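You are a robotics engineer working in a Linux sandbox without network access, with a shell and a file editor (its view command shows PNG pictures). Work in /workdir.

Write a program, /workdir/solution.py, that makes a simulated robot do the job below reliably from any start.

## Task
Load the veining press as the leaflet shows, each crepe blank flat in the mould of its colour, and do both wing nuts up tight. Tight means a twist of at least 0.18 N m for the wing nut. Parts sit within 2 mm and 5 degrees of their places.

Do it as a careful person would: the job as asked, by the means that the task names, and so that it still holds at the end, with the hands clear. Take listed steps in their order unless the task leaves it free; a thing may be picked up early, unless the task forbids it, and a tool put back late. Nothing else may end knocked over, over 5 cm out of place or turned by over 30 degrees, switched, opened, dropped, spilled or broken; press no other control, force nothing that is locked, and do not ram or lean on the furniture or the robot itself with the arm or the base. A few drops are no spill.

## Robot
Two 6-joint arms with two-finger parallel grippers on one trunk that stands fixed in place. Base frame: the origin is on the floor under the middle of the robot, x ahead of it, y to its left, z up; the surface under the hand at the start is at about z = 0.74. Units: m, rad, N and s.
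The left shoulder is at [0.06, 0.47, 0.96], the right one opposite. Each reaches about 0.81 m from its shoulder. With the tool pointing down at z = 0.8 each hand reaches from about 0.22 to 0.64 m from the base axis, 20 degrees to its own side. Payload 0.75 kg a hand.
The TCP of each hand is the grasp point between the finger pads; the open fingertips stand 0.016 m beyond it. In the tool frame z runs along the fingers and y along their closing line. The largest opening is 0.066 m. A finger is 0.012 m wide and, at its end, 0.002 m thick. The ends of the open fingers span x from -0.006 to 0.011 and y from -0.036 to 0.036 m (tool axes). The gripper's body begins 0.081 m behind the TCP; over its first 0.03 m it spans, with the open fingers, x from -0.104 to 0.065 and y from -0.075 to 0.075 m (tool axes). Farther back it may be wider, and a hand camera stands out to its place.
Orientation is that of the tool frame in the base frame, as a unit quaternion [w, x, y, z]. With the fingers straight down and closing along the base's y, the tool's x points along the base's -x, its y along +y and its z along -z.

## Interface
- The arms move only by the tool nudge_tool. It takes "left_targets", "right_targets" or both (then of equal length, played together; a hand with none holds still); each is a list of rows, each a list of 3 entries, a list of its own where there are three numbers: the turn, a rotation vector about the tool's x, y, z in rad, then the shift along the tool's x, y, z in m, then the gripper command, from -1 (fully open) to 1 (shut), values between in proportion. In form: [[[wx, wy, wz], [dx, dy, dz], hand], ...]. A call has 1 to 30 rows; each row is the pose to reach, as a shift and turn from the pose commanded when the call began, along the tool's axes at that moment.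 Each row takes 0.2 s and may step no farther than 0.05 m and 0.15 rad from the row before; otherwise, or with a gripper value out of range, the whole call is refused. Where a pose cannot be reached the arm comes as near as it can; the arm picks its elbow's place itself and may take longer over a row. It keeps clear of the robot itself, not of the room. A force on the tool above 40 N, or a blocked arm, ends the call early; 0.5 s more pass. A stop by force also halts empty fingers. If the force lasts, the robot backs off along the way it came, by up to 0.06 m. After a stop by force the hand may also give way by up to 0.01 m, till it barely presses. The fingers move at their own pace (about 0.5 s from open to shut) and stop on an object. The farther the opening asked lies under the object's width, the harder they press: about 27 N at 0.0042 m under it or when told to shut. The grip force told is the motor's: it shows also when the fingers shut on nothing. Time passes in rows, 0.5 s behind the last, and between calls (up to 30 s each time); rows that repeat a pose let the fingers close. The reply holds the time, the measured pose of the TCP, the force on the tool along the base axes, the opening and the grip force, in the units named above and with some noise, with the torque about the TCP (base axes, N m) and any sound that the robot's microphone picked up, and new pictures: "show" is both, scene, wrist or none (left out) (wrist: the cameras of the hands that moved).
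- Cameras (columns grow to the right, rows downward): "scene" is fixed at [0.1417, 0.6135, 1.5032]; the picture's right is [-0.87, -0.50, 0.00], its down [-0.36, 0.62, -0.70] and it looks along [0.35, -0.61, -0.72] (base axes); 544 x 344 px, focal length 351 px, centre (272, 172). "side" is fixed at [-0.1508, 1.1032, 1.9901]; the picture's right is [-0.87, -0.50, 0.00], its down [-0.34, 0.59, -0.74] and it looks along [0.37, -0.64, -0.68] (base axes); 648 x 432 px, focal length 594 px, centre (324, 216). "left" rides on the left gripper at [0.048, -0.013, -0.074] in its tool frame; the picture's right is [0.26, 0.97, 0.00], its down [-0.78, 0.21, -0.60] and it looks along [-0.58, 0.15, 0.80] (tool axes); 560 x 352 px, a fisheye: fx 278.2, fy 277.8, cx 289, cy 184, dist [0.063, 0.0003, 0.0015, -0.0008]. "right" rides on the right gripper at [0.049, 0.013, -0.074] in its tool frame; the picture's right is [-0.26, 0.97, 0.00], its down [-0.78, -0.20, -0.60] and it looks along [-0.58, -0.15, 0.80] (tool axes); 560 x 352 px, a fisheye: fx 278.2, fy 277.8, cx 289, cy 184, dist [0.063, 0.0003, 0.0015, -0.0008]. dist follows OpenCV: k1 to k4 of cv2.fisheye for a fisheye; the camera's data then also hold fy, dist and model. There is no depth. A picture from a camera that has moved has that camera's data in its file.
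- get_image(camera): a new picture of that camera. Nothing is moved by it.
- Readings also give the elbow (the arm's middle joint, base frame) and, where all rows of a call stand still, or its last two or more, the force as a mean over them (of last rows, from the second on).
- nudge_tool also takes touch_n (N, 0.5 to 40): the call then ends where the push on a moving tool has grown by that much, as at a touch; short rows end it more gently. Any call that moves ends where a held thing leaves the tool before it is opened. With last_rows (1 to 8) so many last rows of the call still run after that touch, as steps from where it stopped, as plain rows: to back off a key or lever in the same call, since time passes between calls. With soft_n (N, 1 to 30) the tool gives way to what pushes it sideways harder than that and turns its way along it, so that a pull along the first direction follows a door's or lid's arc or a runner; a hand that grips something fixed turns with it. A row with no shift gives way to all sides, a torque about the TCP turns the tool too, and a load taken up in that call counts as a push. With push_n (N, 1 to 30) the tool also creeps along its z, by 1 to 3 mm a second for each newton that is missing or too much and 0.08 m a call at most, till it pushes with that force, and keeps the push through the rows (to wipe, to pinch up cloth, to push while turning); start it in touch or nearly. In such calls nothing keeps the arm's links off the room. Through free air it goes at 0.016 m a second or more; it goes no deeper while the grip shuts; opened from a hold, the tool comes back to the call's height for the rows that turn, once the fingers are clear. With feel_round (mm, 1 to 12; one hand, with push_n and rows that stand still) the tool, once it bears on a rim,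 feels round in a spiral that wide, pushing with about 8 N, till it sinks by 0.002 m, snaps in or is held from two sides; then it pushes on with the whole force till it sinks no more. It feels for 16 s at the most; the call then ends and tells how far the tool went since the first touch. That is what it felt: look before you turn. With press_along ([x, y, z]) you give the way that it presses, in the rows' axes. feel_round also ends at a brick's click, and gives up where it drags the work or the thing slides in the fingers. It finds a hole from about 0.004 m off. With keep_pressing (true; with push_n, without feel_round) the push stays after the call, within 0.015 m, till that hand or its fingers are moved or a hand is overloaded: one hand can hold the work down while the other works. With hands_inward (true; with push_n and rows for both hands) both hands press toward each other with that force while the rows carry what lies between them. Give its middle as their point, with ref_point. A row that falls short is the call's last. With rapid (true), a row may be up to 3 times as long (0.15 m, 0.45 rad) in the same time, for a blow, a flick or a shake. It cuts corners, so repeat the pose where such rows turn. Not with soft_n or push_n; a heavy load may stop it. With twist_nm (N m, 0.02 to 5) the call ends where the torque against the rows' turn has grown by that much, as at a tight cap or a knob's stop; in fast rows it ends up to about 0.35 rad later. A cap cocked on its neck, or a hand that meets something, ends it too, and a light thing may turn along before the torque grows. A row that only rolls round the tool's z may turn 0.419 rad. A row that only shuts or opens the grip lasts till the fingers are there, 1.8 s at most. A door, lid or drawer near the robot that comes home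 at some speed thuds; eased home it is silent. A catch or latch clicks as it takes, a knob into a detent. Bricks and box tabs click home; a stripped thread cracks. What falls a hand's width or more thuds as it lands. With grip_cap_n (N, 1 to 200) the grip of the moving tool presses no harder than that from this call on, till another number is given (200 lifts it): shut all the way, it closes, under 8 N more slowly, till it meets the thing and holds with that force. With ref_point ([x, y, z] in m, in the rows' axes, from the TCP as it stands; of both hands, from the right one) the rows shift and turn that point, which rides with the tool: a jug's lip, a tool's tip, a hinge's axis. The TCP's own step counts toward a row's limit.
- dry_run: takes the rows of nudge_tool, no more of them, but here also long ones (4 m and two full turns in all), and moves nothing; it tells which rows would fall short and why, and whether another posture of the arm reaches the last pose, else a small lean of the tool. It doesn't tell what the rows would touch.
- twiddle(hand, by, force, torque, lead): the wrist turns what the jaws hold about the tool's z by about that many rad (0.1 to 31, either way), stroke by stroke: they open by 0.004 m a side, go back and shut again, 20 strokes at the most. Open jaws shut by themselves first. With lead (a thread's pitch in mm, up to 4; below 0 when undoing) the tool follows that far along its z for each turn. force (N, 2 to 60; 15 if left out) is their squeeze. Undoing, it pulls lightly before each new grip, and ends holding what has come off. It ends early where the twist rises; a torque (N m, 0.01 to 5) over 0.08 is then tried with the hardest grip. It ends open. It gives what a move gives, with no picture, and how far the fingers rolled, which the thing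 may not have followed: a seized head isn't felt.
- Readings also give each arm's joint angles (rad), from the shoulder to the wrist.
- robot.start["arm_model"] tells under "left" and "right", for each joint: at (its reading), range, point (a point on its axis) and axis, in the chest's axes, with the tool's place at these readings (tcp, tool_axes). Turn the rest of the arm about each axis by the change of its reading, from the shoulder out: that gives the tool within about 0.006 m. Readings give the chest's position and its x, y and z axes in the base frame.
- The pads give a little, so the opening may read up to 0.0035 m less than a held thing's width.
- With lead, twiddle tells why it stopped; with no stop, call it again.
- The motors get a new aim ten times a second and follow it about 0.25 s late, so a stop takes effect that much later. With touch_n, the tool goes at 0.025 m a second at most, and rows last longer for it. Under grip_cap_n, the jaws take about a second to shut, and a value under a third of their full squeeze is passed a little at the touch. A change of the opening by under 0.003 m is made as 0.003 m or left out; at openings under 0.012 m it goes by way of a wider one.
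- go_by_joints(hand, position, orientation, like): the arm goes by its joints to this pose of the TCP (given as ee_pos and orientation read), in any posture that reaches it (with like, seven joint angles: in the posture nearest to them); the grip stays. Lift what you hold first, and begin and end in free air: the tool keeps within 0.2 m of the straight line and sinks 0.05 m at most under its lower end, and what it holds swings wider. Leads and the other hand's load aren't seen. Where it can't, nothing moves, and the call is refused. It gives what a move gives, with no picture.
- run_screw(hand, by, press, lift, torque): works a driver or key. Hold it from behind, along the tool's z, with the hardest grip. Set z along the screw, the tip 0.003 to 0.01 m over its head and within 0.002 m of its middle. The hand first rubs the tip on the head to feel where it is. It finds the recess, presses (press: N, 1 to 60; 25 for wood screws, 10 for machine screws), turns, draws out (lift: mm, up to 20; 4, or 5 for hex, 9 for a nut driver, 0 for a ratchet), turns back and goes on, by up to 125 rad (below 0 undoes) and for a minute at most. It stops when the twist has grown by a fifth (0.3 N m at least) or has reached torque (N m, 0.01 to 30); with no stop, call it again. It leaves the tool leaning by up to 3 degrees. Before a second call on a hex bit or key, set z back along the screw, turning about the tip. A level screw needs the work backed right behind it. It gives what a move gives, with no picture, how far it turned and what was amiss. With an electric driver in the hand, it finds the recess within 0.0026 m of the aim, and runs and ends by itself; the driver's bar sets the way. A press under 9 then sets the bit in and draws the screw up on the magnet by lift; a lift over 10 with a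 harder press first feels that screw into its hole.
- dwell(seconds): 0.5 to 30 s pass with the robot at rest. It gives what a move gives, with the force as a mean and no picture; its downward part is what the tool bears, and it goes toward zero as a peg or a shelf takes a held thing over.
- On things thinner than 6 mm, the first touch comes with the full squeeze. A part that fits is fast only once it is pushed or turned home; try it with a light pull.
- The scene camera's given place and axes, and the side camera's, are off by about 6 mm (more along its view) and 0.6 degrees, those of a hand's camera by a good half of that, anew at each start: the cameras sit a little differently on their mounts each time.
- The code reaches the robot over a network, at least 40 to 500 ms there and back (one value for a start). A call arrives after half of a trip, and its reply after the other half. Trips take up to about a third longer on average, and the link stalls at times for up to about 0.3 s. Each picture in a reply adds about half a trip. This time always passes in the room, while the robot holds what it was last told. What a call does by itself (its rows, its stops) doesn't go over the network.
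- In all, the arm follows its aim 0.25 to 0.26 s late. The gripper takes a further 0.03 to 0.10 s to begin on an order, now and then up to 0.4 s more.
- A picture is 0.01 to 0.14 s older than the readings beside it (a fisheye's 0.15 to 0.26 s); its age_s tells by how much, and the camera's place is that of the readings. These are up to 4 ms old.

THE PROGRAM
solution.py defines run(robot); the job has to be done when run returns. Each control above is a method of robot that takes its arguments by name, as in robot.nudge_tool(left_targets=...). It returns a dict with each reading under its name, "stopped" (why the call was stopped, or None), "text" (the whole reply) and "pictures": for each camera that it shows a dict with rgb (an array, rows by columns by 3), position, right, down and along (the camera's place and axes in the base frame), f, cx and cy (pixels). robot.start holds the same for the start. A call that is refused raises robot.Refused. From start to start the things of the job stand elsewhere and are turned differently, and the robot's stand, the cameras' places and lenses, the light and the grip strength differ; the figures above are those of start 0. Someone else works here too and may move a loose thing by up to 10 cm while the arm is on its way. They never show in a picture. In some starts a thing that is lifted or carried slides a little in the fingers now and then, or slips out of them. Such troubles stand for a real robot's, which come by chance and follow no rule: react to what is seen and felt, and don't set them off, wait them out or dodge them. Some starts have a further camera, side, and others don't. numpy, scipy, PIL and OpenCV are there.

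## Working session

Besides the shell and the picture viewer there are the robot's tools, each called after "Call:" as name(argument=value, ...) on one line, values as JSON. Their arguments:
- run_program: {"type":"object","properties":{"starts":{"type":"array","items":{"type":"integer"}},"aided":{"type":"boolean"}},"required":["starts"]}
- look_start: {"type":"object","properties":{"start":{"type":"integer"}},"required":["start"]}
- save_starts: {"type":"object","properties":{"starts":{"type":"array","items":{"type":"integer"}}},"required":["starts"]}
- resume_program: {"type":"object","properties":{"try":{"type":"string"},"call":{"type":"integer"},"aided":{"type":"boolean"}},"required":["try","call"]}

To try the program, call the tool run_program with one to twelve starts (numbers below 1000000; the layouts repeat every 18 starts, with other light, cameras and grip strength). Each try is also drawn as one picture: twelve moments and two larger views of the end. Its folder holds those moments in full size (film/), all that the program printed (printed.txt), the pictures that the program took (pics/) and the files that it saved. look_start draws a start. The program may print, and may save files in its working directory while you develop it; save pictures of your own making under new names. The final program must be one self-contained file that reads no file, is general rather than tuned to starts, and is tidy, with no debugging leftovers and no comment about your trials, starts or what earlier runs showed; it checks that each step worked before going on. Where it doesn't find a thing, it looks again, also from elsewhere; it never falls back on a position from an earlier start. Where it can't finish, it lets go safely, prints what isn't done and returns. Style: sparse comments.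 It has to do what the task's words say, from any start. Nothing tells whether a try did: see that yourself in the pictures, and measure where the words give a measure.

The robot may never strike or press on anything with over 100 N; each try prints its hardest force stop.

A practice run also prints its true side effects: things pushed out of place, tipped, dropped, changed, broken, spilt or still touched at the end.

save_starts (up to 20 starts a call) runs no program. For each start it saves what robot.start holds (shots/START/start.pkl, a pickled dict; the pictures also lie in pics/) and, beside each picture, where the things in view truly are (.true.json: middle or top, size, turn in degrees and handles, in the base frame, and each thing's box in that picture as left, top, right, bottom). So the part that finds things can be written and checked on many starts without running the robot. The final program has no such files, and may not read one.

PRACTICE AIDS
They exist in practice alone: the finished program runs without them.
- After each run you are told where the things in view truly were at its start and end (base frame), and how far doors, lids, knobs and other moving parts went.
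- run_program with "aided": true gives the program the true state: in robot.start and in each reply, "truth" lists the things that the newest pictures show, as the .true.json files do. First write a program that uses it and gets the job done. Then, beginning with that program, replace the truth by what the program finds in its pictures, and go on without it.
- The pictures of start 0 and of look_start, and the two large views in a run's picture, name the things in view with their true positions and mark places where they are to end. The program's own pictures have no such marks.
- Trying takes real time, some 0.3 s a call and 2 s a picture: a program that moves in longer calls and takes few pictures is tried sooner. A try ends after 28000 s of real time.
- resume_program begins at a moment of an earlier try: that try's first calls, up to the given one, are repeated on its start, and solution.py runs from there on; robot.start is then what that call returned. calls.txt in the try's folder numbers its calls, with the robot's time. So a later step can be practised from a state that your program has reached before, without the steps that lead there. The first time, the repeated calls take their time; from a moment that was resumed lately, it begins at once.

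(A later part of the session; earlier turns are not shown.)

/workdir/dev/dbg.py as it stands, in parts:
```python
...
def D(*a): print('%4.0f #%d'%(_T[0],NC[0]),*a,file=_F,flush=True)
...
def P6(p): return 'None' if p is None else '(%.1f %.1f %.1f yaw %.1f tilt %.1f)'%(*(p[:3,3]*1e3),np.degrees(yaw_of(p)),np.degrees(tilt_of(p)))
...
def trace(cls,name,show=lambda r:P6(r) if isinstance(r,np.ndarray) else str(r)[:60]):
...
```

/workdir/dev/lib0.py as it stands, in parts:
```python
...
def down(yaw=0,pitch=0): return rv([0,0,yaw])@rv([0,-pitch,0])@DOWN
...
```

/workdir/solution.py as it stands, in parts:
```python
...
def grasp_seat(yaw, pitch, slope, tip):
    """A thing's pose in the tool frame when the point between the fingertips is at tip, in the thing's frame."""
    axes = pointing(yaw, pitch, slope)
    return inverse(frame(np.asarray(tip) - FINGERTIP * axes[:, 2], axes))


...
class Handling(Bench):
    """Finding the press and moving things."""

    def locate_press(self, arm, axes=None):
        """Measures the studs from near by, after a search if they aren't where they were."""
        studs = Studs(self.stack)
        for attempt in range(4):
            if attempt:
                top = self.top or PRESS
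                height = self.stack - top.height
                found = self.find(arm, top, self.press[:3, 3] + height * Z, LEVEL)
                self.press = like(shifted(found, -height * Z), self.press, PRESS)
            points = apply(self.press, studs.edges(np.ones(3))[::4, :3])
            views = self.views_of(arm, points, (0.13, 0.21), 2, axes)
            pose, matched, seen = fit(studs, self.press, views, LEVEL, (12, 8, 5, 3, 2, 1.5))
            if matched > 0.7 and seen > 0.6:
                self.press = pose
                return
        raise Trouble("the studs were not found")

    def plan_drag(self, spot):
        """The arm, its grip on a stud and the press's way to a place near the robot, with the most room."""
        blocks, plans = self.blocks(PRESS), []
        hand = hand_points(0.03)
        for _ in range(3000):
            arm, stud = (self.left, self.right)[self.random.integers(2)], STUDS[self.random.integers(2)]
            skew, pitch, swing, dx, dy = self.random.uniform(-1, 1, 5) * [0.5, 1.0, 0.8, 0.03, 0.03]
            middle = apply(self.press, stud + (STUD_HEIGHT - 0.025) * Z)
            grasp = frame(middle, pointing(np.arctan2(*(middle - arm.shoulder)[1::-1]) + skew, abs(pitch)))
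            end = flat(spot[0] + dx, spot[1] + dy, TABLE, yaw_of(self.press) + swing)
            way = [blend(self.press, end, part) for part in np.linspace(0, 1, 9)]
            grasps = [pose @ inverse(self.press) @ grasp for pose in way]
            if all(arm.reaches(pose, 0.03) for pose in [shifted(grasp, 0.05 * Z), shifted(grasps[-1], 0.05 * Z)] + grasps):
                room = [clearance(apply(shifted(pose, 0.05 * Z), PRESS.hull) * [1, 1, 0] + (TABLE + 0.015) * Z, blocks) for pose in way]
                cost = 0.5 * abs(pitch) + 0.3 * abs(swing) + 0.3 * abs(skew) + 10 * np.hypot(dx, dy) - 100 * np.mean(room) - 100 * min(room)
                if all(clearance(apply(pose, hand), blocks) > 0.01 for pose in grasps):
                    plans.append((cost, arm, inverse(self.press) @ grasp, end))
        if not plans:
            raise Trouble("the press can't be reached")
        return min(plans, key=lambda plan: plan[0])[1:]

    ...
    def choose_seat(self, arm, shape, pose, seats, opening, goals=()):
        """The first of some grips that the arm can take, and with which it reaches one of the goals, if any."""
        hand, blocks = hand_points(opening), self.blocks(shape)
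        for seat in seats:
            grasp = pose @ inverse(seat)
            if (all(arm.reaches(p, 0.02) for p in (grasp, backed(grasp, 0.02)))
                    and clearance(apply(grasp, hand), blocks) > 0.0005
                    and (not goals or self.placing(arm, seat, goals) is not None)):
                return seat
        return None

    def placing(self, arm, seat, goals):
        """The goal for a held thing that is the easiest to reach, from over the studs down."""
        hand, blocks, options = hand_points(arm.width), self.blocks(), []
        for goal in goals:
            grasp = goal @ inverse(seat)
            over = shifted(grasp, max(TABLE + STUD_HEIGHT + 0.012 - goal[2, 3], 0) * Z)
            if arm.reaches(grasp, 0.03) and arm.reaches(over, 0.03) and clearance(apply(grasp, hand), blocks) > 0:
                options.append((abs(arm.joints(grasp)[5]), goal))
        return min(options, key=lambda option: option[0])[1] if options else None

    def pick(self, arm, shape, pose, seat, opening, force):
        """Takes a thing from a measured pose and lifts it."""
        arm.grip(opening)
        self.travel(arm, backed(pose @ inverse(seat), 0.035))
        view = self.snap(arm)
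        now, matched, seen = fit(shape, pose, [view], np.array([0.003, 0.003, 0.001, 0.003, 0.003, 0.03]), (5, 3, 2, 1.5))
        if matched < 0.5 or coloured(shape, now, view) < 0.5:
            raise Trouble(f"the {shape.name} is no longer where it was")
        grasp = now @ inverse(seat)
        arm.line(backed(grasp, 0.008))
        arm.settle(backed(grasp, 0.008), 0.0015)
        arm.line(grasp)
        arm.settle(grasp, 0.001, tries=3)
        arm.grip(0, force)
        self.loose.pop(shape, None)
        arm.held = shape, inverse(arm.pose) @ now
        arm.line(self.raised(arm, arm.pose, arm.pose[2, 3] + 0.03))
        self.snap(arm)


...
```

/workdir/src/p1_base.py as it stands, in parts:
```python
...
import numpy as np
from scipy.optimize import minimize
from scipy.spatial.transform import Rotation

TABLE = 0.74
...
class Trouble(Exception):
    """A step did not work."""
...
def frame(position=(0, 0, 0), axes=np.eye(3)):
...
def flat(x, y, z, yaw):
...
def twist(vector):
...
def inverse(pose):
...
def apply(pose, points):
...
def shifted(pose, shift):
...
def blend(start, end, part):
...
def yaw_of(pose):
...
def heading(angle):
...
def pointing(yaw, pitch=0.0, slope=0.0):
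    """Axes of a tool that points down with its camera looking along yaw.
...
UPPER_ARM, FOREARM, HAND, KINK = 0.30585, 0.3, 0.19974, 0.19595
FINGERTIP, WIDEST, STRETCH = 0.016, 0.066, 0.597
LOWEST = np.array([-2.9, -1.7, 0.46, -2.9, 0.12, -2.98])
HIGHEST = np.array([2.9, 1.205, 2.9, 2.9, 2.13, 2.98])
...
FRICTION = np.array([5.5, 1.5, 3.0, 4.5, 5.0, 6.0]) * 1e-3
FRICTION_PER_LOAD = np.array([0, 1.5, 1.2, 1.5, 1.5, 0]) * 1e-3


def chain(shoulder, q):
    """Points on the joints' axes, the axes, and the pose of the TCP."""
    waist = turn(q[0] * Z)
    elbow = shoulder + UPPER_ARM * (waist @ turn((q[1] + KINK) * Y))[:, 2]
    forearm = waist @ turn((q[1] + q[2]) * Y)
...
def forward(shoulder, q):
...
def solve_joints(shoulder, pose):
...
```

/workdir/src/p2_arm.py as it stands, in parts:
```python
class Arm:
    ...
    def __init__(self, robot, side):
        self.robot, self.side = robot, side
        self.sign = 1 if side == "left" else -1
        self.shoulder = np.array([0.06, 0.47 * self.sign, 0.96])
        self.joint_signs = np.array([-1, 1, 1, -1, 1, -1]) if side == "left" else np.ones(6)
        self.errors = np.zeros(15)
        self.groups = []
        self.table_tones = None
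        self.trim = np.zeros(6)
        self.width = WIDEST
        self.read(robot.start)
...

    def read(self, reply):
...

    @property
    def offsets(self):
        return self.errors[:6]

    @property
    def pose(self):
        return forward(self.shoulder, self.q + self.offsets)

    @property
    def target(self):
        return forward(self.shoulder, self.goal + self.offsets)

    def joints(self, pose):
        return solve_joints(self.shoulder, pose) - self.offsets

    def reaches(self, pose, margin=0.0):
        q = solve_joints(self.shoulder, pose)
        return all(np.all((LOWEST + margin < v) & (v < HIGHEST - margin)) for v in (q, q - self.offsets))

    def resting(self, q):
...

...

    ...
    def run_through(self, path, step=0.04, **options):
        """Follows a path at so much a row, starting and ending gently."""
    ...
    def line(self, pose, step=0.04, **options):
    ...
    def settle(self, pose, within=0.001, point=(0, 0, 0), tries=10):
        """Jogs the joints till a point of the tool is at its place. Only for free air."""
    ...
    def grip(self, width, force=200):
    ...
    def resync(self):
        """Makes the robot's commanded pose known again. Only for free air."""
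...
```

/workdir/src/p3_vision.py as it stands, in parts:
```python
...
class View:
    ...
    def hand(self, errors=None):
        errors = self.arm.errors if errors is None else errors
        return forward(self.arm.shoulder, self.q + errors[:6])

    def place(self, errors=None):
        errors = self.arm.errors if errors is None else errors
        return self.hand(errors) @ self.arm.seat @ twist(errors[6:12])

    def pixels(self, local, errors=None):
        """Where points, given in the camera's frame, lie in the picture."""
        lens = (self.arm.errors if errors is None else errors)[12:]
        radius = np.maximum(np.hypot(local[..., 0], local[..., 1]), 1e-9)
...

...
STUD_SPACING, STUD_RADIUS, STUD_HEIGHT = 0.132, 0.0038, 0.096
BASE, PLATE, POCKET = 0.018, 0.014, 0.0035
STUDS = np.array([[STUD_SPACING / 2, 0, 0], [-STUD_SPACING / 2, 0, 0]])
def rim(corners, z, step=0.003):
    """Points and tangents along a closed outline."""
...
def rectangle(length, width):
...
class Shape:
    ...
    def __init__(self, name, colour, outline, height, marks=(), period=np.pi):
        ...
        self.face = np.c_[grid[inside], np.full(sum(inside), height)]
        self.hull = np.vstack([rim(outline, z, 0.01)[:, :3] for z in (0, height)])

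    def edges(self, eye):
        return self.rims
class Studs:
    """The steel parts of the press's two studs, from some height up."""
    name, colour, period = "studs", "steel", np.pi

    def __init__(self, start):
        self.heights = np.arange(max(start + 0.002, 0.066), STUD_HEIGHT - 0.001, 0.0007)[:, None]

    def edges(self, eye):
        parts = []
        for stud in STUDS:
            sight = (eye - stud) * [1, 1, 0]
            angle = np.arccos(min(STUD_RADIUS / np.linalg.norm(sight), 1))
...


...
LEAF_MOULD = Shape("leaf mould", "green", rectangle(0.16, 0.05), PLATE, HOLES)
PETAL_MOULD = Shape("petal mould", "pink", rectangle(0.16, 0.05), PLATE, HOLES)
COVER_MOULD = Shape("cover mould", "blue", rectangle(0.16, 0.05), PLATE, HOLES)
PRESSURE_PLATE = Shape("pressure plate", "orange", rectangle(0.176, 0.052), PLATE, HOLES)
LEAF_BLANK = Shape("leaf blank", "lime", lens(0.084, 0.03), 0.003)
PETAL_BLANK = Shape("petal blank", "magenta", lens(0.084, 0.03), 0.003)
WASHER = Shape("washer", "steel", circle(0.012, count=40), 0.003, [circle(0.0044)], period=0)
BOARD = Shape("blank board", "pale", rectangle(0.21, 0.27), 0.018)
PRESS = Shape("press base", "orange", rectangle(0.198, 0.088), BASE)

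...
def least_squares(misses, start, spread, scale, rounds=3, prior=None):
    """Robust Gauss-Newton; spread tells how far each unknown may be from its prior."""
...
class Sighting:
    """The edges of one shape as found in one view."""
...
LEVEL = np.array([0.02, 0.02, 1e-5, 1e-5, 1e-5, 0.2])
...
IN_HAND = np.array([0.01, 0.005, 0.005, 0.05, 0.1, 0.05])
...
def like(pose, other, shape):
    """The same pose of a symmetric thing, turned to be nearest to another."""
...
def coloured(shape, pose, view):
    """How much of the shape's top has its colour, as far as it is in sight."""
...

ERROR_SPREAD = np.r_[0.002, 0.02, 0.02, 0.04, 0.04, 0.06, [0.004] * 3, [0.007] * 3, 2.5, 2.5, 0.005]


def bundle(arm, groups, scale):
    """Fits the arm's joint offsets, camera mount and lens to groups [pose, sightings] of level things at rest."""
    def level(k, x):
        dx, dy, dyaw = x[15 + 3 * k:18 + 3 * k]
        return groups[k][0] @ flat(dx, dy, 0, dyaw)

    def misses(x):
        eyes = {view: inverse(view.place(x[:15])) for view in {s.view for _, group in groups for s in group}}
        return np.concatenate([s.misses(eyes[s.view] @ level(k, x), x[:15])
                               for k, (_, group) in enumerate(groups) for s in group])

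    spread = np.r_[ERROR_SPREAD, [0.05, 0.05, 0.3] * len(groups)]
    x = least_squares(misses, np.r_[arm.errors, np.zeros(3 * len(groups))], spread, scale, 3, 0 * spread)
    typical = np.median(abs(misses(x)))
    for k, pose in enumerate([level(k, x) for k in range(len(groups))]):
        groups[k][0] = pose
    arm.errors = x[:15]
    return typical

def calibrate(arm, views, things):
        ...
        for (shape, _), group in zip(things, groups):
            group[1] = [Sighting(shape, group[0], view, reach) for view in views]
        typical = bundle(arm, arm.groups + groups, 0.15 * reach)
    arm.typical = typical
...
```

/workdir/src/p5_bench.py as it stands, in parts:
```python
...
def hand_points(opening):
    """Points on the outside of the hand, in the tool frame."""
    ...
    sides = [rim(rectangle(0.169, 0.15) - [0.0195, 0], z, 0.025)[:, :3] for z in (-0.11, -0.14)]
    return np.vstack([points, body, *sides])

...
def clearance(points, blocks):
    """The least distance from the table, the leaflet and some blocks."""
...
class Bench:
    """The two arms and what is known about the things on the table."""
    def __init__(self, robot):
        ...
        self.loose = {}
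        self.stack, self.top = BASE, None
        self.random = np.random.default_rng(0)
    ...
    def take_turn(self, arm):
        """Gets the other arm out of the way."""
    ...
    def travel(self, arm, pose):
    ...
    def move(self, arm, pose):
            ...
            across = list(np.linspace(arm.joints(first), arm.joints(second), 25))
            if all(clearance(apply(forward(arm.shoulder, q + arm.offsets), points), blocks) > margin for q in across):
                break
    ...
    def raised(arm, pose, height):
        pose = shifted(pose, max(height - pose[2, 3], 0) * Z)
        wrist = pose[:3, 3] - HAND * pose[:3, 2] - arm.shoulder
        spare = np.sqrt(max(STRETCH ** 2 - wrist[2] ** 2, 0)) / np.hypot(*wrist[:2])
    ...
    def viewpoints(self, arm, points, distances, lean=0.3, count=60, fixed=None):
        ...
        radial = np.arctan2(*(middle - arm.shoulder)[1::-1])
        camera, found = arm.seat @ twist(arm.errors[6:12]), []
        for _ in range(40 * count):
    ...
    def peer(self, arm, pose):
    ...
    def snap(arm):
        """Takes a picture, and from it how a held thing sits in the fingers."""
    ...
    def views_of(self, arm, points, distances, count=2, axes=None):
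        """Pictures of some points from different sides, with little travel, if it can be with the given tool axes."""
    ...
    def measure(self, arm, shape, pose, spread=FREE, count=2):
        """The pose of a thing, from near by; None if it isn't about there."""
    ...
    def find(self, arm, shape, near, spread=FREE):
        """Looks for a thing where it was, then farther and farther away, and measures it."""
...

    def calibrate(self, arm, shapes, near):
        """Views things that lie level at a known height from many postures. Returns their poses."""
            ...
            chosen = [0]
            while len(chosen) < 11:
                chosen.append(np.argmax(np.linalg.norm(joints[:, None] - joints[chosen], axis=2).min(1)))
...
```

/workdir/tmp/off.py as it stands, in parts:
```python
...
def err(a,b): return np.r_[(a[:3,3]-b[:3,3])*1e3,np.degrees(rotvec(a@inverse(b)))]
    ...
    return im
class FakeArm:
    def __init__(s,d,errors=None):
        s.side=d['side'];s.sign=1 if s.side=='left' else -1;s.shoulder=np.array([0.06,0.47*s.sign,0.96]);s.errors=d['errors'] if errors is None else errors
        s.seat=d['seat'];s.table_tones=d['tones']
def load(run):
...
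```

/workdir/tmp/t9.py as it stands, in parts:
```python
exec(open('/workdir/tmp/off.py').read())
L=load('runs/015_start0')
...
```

View /workdir/tmp/m1.png

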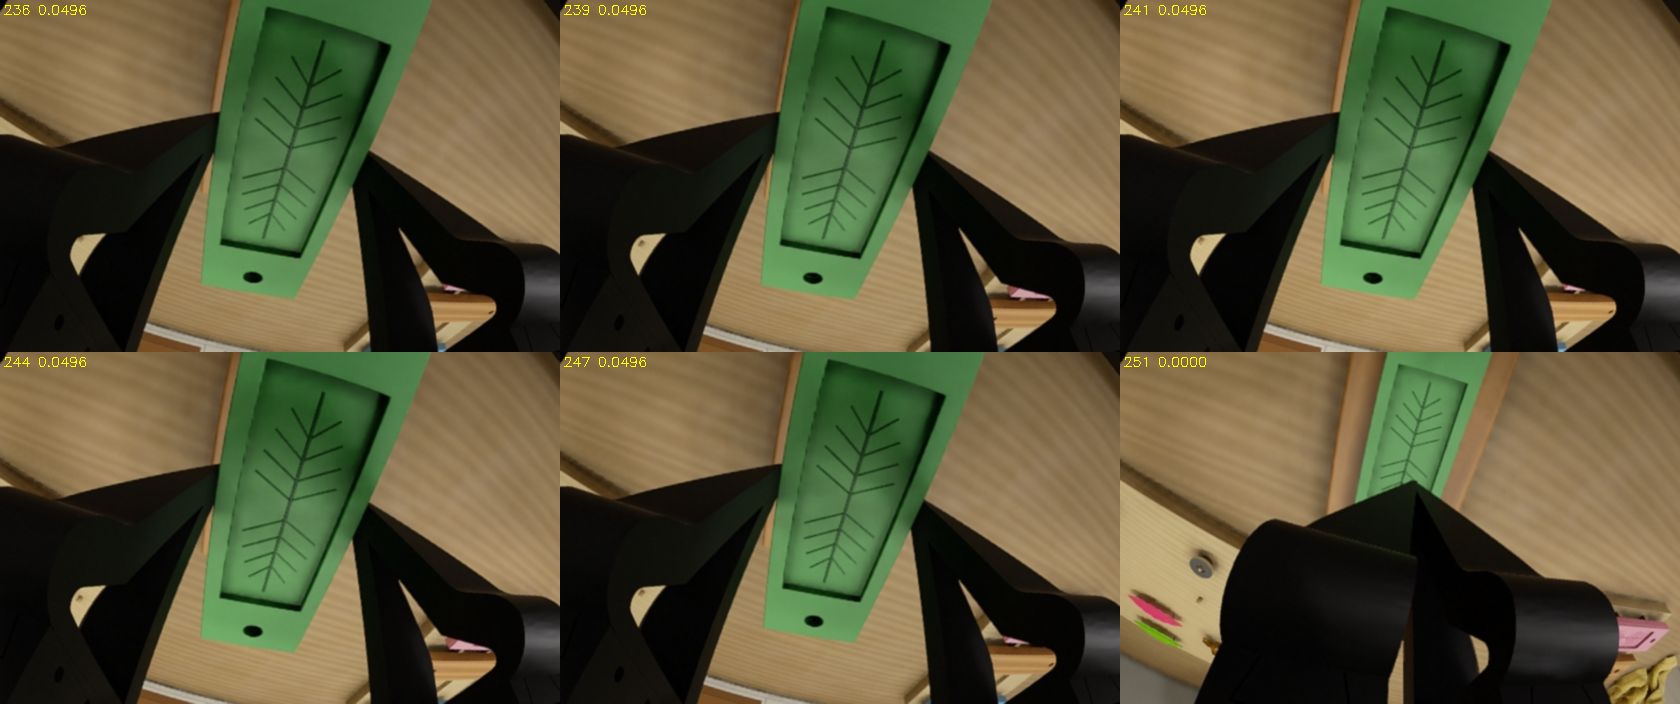

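```bash
cd /workdir && python3 - <<'E'
def sub(f,pairs):
    s=open(f).read()
    for a,b in pairs:
        assert s.count(a)==1,(f,a,s.count(a))
        s=s.replace(a,b)
    open(f,'w').write(s)
sub('src/p2_arm.py',[
('self.errors = np.zeros(15)','self.errors = np.zeros(len(ERROR_SPREAD))'),
('''    @property
    def offsets(self):
        return self.errors[:6]

    @property
    def pose(self):
        return forward(self.shoulder, self.q + self.offsets)

    @property
    def target(self):
        return forward(self.shoulder, self.goal + self.offsets)

    def joints(self, pose):
        return solve_joints(self.shoulder, pose) - self.offsets

    def reaches(self, pose, margin=0.0):
        q = solve_joints(self.shoulder, pose)
        return all(np.all((LOWEST + margin < v) & (v < HIGHEST - margin)) for v in (q, q - self.offsets))
''','''    def mount(self, errors):
        foot = np.r_[self.shoulder[:2], TABLE]
        return frame(foot) @ twist(errors[MOUNT]) @ frame(-foot)

    def placed(self, q, errors=None):
        """Where the tool truly is at these readings."""
        errors = self.errors if errors is None else errors
        return self.mount(errors) @ forward(self.shoulder, q + errors[JOINTS])

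    @property
    def pose(self):
        return self.placed(self.q)

    @property
    def target(self):
        return self.placed(self.goal)

    def joints(self, pose):
        return solve_joints(self.shoulder, inverse(self.mount(self.errors)) @ pose) - self.errors[JOINTS]

    def reaches(self, pose, margin=0.0):
        q = self.joints(pose)
        return all(np.all((LOWEST + margin < v) & (v < HIGHEST - margin)) for v in (q, q + self.errors[JOINTS]))
'''),
])
sub('src/p1_base.py',[
('''FRICTION_PER_LOAD = np.array([0, 1.5, 1.2, 1.5, 1.5, 0]) * 1e-3
''','''FRICTION_PER_LOAD = np.array([0, 1.5, 1.2, 1.5, 1.5, 0]) * 1e-3

# What is calibrated: joint zeros, the camera's seat, its lens, and the arm's mount.
JOINTS, CAMERA, LENS, MOUNT = slice(0, 6), slice(6, 12), slice(12, 15), slice(15, 21)
ERROR_SPREAD = np.r_[0.002, 0.02, 0.02, 0.04, 0.04, 0.06, [0.004] * 3, [0.007] * 3,
                     2.5, 2.5, 0.005, 1e-6, 1e-6, 0.003, 0.01, 0.01, 1e-6]
'''),('from scipy.optimize import minimize\n','')])
sub('src/p3_vision.py',[
('''        errors = self.arm.errors if errors is None else errors
        return forward(self.arm.shoulder, self.q + errors[:6])
''','''        return self.arm.placed(self.q, errors)
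'''),
('twist(errors[6:12])','twist(errors[CAMERA])'),
('else errors)[12:]','else errors)[LENS]'),
('BASE, PLATE, POCKET = 0.018,','BASE, PLATE, POCKET = 0.022,'),
('rectangle(0.198, 0.088), BASE)','rectangle(0.198, 0.088), BASE - 0.0013)'),
('''ERROR_SPREAD = np.r_[0.002, 0.02, 0.02, 0.04, 0.04, 0.06, [0.004] * 3, [0.007] * 3, 2.5, 2.5, 0.005]


''',''),
('''    """Fits the arm's joint offsets, camera mount and lens to groups [pose, sightings] of level things at rest."""
    def level(k, x):
        dx, dy, dyaw = x[15 + 3 * k:18 + 3 * k]
''','''    """Fits the arm's errors to groups [pose, sightings] of level things at rest."""
    size = len(ERROR_SPREAD)

    def level(k, x):
        dx, dy, dyaw = x[size + 3 * k:size + 3 * k + 3]
'''),
('inverse(view.place(x[:15]))','inverse(view.place(x[:size]))'),
('level(k, x), x[:15])','level(k, x), x[:size])'),
('''    x = least_squares(misses, np.r_[arm.errors, np.zeros(3 * len(groups))], spread, scale, 3, 0 * spread)
''','''    start = np.r_[arm.errors, np.zeros(3 * len(groups))]
    x = least_squares(misses, start, spread, scale, 3, start * (spread < 1e-5))
'''),
('arm.errors = x[:15]','arm.errors = x[:size]'),
('''            group[1] = [Sighting(shape, group[0], view, reach) for view in views]
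''','''            parts = [shape, Studs(BASE)] if shape is PRESS else [shape]
            group[1] = [Sighting(part, group[0], view, reach) for part in parts for view in views]
'''),
('''    """The steel parts of the press's two studs, from some height up."""
    name, colour, period = "studs", "steel", np.pi

    def __init__(self, start):
''','''    """The steel parts of the press's studs, from some height up."""
    name, colour, period = "studs", "steel", np.pi

    def __init__(self, start, feet=STUDS):
        self.feet = feet
'''),
('''        for stud in STUDS:
            sight''','''        for stud in self.feet:
            sight'''),
('''        self.hull = np.vstack([rim(outline, z, 0.01)[:, :3] for z in (0, height)])
''','''        self.hull = np.vstack([rim(outline, z, 0.01)[:, :3] for z in (0, height)])
        self.holes = np.array([np.r_[mark.mean(0), 0] for mark in marks])
'''),
])
sub('src/p5_bench.py',[
('forward(arm.shoulder, q + arm.offsets)','arm.placed(q)'),
('wrist = pose[:3, 3] - HAND * pose[:3, 2] - arm.shoulder','wrist = pose[:3, 3] - HAND * pose[:3, 2] - apply(arm.mount(arm.errors), arm.shoulder)'),
('twist(arm.errors[6:12])','twist(arm.errors[CAMERA])'),
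('''    return np.vstack([points, body, *sides])''','''    camera = [(0.048 + 0.78 * up, y, -0.074 + 0.6 * up) for up in (-0.016, 0, 0.016) for y in np.linspace(-0.03, 0.03, 7)]
    return np.vstack([points, body, camera, *sides])'''),
('def calibrate(self, arm, shapes, near):','def calibrate(self, arm, shapes, near, count=11):'),
('while len(chosen) < 11:','while len(chosen) < count:'),
])
s=open('tmp/off.py').read()
s=s.replace("class FakeArm:","class FakeArm(Arm):").replace("        s.seat=d['seat']","        s.errors=np.pad(s.errors,(0,21-len(s.errors)))\n        s.seat=d['seat']")
open('tmp/off.py','w').write(s)
E
cat > src/p6_handling.py <<'E'
# ---------------------------------------------------------------- handling

def grasp_seat(yaw, pitch, slope, tip):
    """A thing's pose in the tool frame when the point between the fingertips is at tip, in the thing's frame."""
    axes = pointing(yaw, pitch, slope)
    return inverse(frame(np.asarray(tip) - FINGERTIP * axes[:, 2], axes))


def backed(pose, distance):
    return shifted(pose, -distance * pose[:3, 2])


def cheapest_first(options):
    return [option for _, option in sorted(options, key=lambda option: option[0])]


def fingertips(opening):
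    return np.array([(x, y * (opening / 2 + 0.001), FINGERTIP) for x in (-0.006, 0.006) for y in (1, -1)])


class Handling(Bench):
    """Finding the press and moving things."""

    def locate_press(self, arm, axes=None):
        """Measures the bare studs from near by, after a search if they aren't where they were."""
        studs = Studs(self.stack + 0.003, STUDS[self.bare])
        spread = LEVEL if len(self.bare) == 2 else LEVEL * [1, 1, 1, 1, 1, 1e-4]
        for attempt in range(4):
            if attempt:
                top = self.top or PRESS
                height = self.stack - PLATE if self.top else 0
                found = self.find(arm, top, self.press[:3, 3] + height * Z, LEVEL)
                self.press = like(shifted(found, -height * Z), self.press, PRESS)
            points = apply(self.press, studs.edges(np.ones(3))[::4, :3])
            views = self.views_of(arm, points, (0.12, 0.2), 2, axes)
            pose, matched, seen = fit(studs, self.press, views, spread, (12, 8, 5, 3, 2, 1.5))
            if matched > 0.7 and seen > 0.6:
                self.press = pose
                return
        raise Trouble("the studs were not found")

    def plan_drag(self, spot):
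        """The arm, its grip on a stud and the press's way to a place near the robot, with the most room."""
        blocks, plans = self.blocks(PRESS), []
        hand = hand_points(0.03)
        for _ in range(2000):
            arm, stud = (self.left, self.right)[self.random.integers(2)], STUDS[self.random.integers(2)]
            skew, pitch, swing, dx, dy = self.random.uniform(-1, 1, 5) * [0.5, 1.0, 0.8, 0.02, 0.02]
            middle = apply(self.press, stud + (STUD_HEIGHT - 0.025) * Z)
            grasp = frame(middle, pointing(np.arctan2(*(middle - arm.shoulder)[1::-1]) + skew, abs(pitch)))
            end = flat(spot[0] + dx, spot[1] + dy, TABLE, yaw_of(self.press) + swing)
            way = [blend(self.press, end, part) for part in np.linspace(0, 1, 9)]
            grasps = [pose @ inverse(self.press) @ grasp for pose in way]
            if all(arm.reaches(pose, 0.03) for pose in [shifted(grasp, 0.05 * Z), shifted(grasps[-1], 0.05 * Z)] + grasps):
                room = [clearance(apply(pose, PRESS.hull) * [1, 1, 0] + (TABLE + 0.015) * Z, blocks) for pose in way]
                cost = 0.5 * abs(pitch) + 0.3 * abs(swing) + 0.3 * abs(skew) + 10 * np.hypot(dx, dy) - 100 * np.mean(room) - 100 * min(room)
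                if all(clearance(apply(pose, hand), blocks) > 0.01 for pose in grasps):
                    plans.append((cost, (arm, inverse(self.press) @ grasp, end)))
        if not plans:
            raise Trouble("the press can't be reached")
        return cheapest_first(plans)[0]

    def drag_press(self, spot):
        arm, grasp, end = self.plan_drag(spot)
        self.locate_press(arm)
        arm.grip(0.04)
        self.travel(arm, shifted(self.press @ grasp, 0.055 * Z))
        arm.line(self.press @ grasp)
        arm.settle(self.press @ grasp, 0.002)
        arm.grip(0)
        start = self.press
        if arm.opening > 0.004:
            arm.run_through([arm.joints(blend(start, end, part) @ grasp) for part in np.linspace(0, 1, 30)], 0.015)
            self.press = arm.pose @ inverse(grasp)
            self.press = flat(*self.press[:2, 3], TABLE, yaw_of(self.press))
        arm.grip(0.04)
        arm.line(shifted(arm.pose, 0.055 * Z))
        arm.grip(WIDEST)

    def choose_seat(self, arm, shape, pose, seats, opening, goals=()):
        """The first of some grips that the arm can take, and with which it reaches one of the goals, if any."""
        hand, blocks = hand_points(opening), self.blocks(shape)
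        for seat in seats:
            grasp = pose @ inverse(seat)
            if (all(arm.reaches(p, 0.03) for p in (grasp, backed(grasp, 0.035), shifted(grasp, 0.012 * Z)))
                    and clearance(apply(grasp, hand), blocks) > 0.0005
                    and (not goals or self.placing(arm, shape, seat, goals) is not None)):
                return seat
        return None

    def release_pose(self, shape, seat, goal, floor):
        """The tool's pose that leaves a held thing at its goal, or as near over it as the fingertips can go."""
        grasp = goal @ inverse(seat)
        lowest = apply(grasp, fingertips(shape.width + 0.006))[:, 2].min()
        return shifted(grasp, max(floor + 0.0015 - lowest, 0) * Z)

    def placing(self, arm, shape, seat, goals):
        """The goal for a held thing that is the easiest to reach, from over the studs down."""
        hand, blocks, options = hand_points(shape.width + 0.006), self.blocks(), []
        for goal in goals:
            low = self.release_pose(shape, seat, goal, TABLE + self.stack)
            high = shifted(goal @ inverse(seat), (TABLE + STUD_HEIGHT + 0.012 - goal[2, 3]) * Z)
            if arm.reaches(low, 0.03) and arm.reaches(high, 0.03) and clearance(apply(low, hand), blocks) > 0:
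                options.append((abs(arm.joints(low)[5]), goal))
        return cheapest_first(options)[0] if options else None

    def pick(self, arm, shape, pose, seat, opening, force):
        """Takes a thing from a measured pose and lifts it."""
        self.take_turn(arm)
        arm.grip(opening)
        self.travel(arm, backed(pose @ inverse(seat), 0.035))
        view = self.snap(arm)
        now, matched, _ = fit(shape, pose, [view], NEAR_BY, (5, 3, 2, 1.5))
        if matched < 0.5 or coloured(shape, now, view) < 0.5:
            raise Trouble(f"the {shape.name} is no longer where it was")
        grasp = now @ inverse(seat)
        arm.line(backed(grasp, 0.008))
        arm.settle(backed(grasp, 0.008), 0.0015)
        arm.line(grasp)
        arm.settle(grasp, 0.001, tries=4)
        arm.grip(0, force)
        del self.loose[shape]
        arm.held = shape, inverse(arm.pose) @ now
        arm.line(self.raised(arm, arm.pose, arm.pose[2, 3] + 0.03))
        self.snap(arm)

    def thread(self, arm, place):
        """Gets a held thing's holes over the studs, by light tries. Place is its goal in the press's frame."""
        shape = arm.held[0]
        for attempt in range(12):
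            if attempt % 4 == 0:
                self.locate_press(arm, (self.press @ place @ inverse(arm.held[1]))[:3, :3])
                top = shifted(self.press @ place, (STUD_HEIGHT - place[2, 3]) * Z)
                self.travel(arm, shifted(top, 0.015 * Z) @ inverse(arm.held[1]))
                self.snap(arm)
            aside = min(0.0003 * (attempt // 2), 0.001) * heading(2.4 * attempt)
            over = shifted(top, aside) @ inverse(arm.held[1])
            arm.line(shifted(over, 0.004 * Z))
            arm.settle(shifted(over, 0.004 * Z), 0.0007, arm.held[1][:3, 3])
            arm.line(shifted(over, -0.009 * Z), 0.003)
            self.snap(arm)
            self.note(top, arm)
            if apply(inverse(top) @ arm.pose @ arm.held[1], shape.holes)[:, 2].max() < -0.0035:
                return
            arm.line(shifted(over, 0.008 * Z))
            self.snap(arm)
        raise Trouble(f"the {shape.name} would not go over the studs")

    def note(self, top, arm):
        pass

    def release(self, arm, width):
        arm.grip(width)
        arm.held = None
        arm.line(self.raised(arm, backed(arm.target, 0.02), TABLE + STUD_HEIGHT + 0.03))


E
cat > src/p7_job.py <<'E'
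# ---------------------------------------------------------------- the job

WORK_SPOT = (0.315, -0.02)
RACK_SIDE, BOARD_SIDE, MIDDLE = np.array([[0.53, 0.3, TABLE + 0.026], [0.58, -0.28, TABLE], [0.55, 0.0, TABLE]])


def plate_seats():
    return cheapest_first(
        (abs(pitch + 0.05) + 4 * abs(slope) + 12 * abs(shift) + depth, grasp_seat(yaw, pitch, slope, (shift, 0, depth * 0.003)))
        for yaw in (0, np.pi) for pitch in np.arange(-0.3, 0.31, 0.1) for slope in np.arange(-0.36, 0.37, 0.03)
        for shift in (0, 0.015, -0.015) for depth in (-1, 0, 0.7))


def blank_seats():
    return cheapest_first(
        (abs(pitch) + 4 * abs(slope) + 1.5 * abs(skew) + depth / 2, grasp_seat(yaw + skew, pitch, slope, (0, 0, depth * 0.002 - 0.015 * abs(slope))))
        for yaw in (0, np.pi) for skew in np.arange(-0.6, 0.61, 0.1) for pitch in np.arange(-0.7, 0.71, 0.1)
        for slope in np.arange(-0.12, 0.13, 0.04) for depth in (-1, 0.5))


def washer_seats():
    return cheapest_first(
        (abs(pitch) + 0.1 * abs(yaw) + depth / 2, grasp_seat(yaw, pitch, 0, (0, 0, depth * 0.0025)))
        for yaw in np.arange(-3, 3.1, 0.25) for pitch in np.arange(-0.7, 0.71, 0.1) for depth in (-1, 0.4))


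class Job(Handling):
    def get_bearings(self):
        """Calibrates both arms on the things as they lie, and brings them into one frame."""
        left, right = self.left, self.right
        for arm in (left, right):
            arm.resync()
        self.peer(right, frame((0.36, -0.28, 1.0), pointing(0)))
        self.calibrate(right, [BOARD], BOARD_SIDE)
        self.press, = self.calibrate(right, [PRESS], MIDDLE, 7)
        self.board = like(right.groups[0][0], flat(0, 0, 0, -np.pi / 2), BOARD)
        self.peer(left, frame((0.36, 0.28, 1.0), pointing(0)))
        moulds = [PETAL_MOULD, LEAF_MOULD, COVER_MOULD]
        self.calibrate(left, moulds, RACK_SIDE)
        shift = self.press[:3, 3] - self.calibrate(left, [PRESS], self.press[:3, 3], 7)[0][:3, 3]
        left.errors[MOUNT][:3] += shift
        for group in left.groups:
            group[0] = shifted(group[0], shift)
        self.loose.update({shape: group[0] for shape, group in zip(moulds, left.groups)})
        self.rack = flat(*(self.loose[PETAL_MOULD] + self.loose[COVER_MOULD])[:2, 3] / 2, TABLE, yaw_of(self.loose[LEAF_MOULD]))
        self.loose[PRESSURE_PLATE] = self.find(left, PRESSURE_PLATE, RACK_SIDE)
        self.loose[LEAF_BLANK] = self.board @ frame((0, 0.1, 0.026))
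        self.loose[PETAL_BLANK] = self.board @ frame((0, 0.035, 0.026))

    def bring_press(self):
        self.drag_press(WORK_SPOT)
        for arm in (self.right, self.left):
            self.press, = self.calibrate(arm, [PRESS], self.press[:3, 3], 7)

    def fetch(self, arm, shape, seats, opening, force, places):
        """Picks a thing up. Returns the one of its places in the press's frame that it can be brought to."""
        pose = self.measure(arm, shape, self.loose[shape])
        if pose is None:
            pose = self.find(arm, shape, self.loose[shape][:3, 3])
        self.loose[shape] = pose
        goals = [self.press @ place for place in places]
        seat = self.choose_seat(arm, shape, pose, seats, opening, goals)
        if seat is None:
            raise Trouble(f"the {shape.name} can't be taken as it lies")
        self.pick(arm, shape, pose, seat, opening, force)
        goal = self.placing(arm, shape, arm.held[1], goals)
        if goal is None:
            raise Trouble(f"the {shape.name} can't be brought to its place as it is held")
        return inverse(self.press) @ goal

    def stack_plate(self, shape):
        arm = self.left
        place = self.fetch(arm, shape, plate_seats(), WIDEST, 200, [flat(0, 0, self.stack, yaw) for yaw in (0, np.pi)])
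        self.thread(arm, place)
        arm.line(self.release_pose(shape, arm.held[1], self.press @ place, TABLE + self.stack), 0.008)
        self.release(arm, WIDEST)
        self.stack, self.top = self.stack + PLATE, shape
        self.measure(arm, shape, self.press @ place)

    def lay_blank(self, shape):
        arm = self.right
        place = self.fetch(arm, shape, blank_seats(), 0.042, 5, [flat(0, 0, self.stack - POCKET, yaw) for yaw in (0, np.pi)])
        self.locate_press(arm, (self.press @ place @ inverse(arm.held[1]))[:3, :3])
        self.travel(arm, shifted(self.press @ place, 0.025 * Z) @ inverse(arm.held[1]))
        for height in (0.006, 0.0):
            self.snap(arm)
            low = shifted(self.release_pose(shape, arm.held[1], self.press @ place, TABLE + self.stack + 0.0005), height * Z)
            arm.line(low)
            arm.settle(low, 0.0005, arm.held[1][:3, 3])
        self.note(self.press @ place, arm)
        self.release(arm, 0.042)
        arm.grip(WIDEST)
        self.measure(arm, shape, self.press @ place)
        self.measure(arm, self.top, self.press @ frame((0, 0, self.stack - PLATE)))

    def put_washer(self, stud):
        arm = self.right
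        self.loose[WASHER] = self.board @ frame((0.06 if stud else -0.06, -0.1, 0.026))
        places = [flat(*STUDS[stud, :2], self.stack, yaw) for yaw in np.arange(0, 6.2, 0.3)]
        place = self.fetch(arm, WASHER, washer_seats(), 0.04, 12, places)
        self.thread(arm, place)
        arm.line(self.release_pose(WASHER, arm.held[1], self.press @ place, TABLE + self.stack), 0.004)
        self.release(arm, 0.04)
        arm.grip(WIDEST)
        self.measure(arm, WASHER, self.press @ place)


E
sed -i 's/        self.stack, self.top = BASE, None/        self.stack, self.top, self.bare = BASE, None, [0, 1]/' src/p5_bench.py
sed -i 's/^IN_HAND = .*/&\nNEAR_BY = np.array([0.003, 0.003, 0.001, 0.003, 0.003, 0.03])/' src/p3_vision.py
cat > dev/setup.py <<'E'
for n in('measure','find','drag_press','pick'): trace(Job,n)
trace(Job,'choose_seat',lambda s:'None' if s is None else 'pos %s toolz %s tooly %s'%(inverse(s)[:3,3]*1e3,inverse(s)[:3,2],inverse(s)[:3,1]))
_cal=Bench.calibrate
def _c(self,arm,*a):
    r=_cal(self,arm,*a);D('calibrate',arm.side,[P6(p) for p in r],'typ %.2f'%arm.typical,arm.errors[:6]*1e3,arm.errors[17:20]*1e3);return r
Bench.calibrate=_c
_fit=fit
def fit(shape,pose,views,spread=LEVEL,reaches=(10,6,3,2,1.5)):
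    r=_fit(shape,pose,views,spread,reaches)
    if VERBOSE[0] or shape.name=='studs' or (spread is IN_HAND and (r[1]<0.8 or abs(err(r[0],pose)).max()>1)): D('   fit',shape.name,len(views),P6(r[0]),'m %.2f s %.2f'%r[1:],'moved',err(r[0],pose))
    return r
VERBOSE=[0]
Job.note=lambda self,top,arm:D('   at',(apply(inverse(top)@arm.pose@arm.held[1],arm.held[0].holes if len(arm.held[0].holes) else np.zeros((1,3)))-(arm.held[0].holes if len(arm.held[0].holes) else 0)).ravel()*1e3,'open %.1f'%(arm.opening*1e3))
E
cat > dev/e12.py <<'E'
@guarded
def run(robot):
    J=Job(robot)
    J.get_bearings();J.bring_press()
    J.stack_plate(LEAF_MOULD);J.lay_blank(LEAF_BLANK);J.stack_plate(PETAL_MOULD);J.lay_blank(PETAL_BLANK)
    J.stack_plate(COVER_MOULD);J.stack_plate(PRESSURE_PLATE);J.put_washer(0);J.put_washer(1)
E
./build.sh dev/dbg.py dev/setup.py dev/e12.py
```

```text
(no output)
```

Call:
run_program(starts=[0])

```text
start 0: the program ran to its end; ended at 784 s after 383 calls; force stops 0; side effects: press leaf mould is still touched; picture: runs/016_start0/film.png
truly, at the start (base frame, m): veining press base middle [0.572, 0.012, 0.788], turned 27.0 degrees; leaf mould middle [0.555, 0.334, 0.773], turned -81.0 degrees; wired leaf blank middle [0.673, -0.246, 0.767], turned -100.0 degrees; petal mould middle [0.405, 0.311, 0.773], turned -81.0 degrees; wired petal blank middle [0.609, -0.234, 0.767], turned -100.0 degrees; cover mould middle [0.63, 0.346, 0.773], turned -81.0 degrees; pressure plate middle [0.48, 0.322, 0.773], turned -81.0 degrees; thick washer middle [0.487, -0.152, 0.767], turned -100.0 degrees; thick washer middle [0.466, -0.27, 0.767], turned -100.0 degrees; wing nut middle [0.637, -0.146, 0.766], turned -91.0 degrees; wing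 nut middle [0.545, -0.324, 0.766], turned 115.0 degrees; blank board middle [0.575, -0.228, 0.755], turned -100.0 degrees; blue linen napkin middle [0.527, -0.51, 0.76], its own corners [[0.514, -0.512, 0.741], [0.455, -0.566, 0.741], [0.544, -0.542, 0.787], [0.643, -0.487, 0.741]], 16% lying open
truly, at the end (base frame, m): veining press base middle [0.324, -0.025, 0.788], turned 8.0 degrees; leaf mould middle [0.315, -0.025, 0.851], turned -172.0 degrees; wired leaf blank middle [0.673, -0.246, 0.767], turned -100.0 degrees; petal mould middle [0.405, 0.311, 0.773], turned -81.0 degrees; wired petal blank middle [0.609, -0.234, 0.767], turned -100.0 degrees; cover mould middle [0.63, 0.346, 0.773], turned -81.0 degrees; pressure plate middle [0.48, 0.322, 0.773], turned -81.0 degrees; thick washer middle [0.487, -0.152, 0.767], turned -100.0 degrees; wing nut middle [0.637, -0.146, 0.766], turned -91.0 degrees; wing nut middle [0.545, -0.324, 0.766], turned 115.0 degrees; blue linen napkin middle [0.527, -0.51, 0.76], its own corners [[0.514, -0.512, 0.741], [0.455, -0.566, 0.741], [0.544, -0.542, 0.787], [0.643, -0.487, 0.741]], 16% lying open; blank board middle [0.575, -0.228, 0.755], turned -100.0 degrees; mould board middle [0.517, 0.328, 0.753], turned -81.0 degrees
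```

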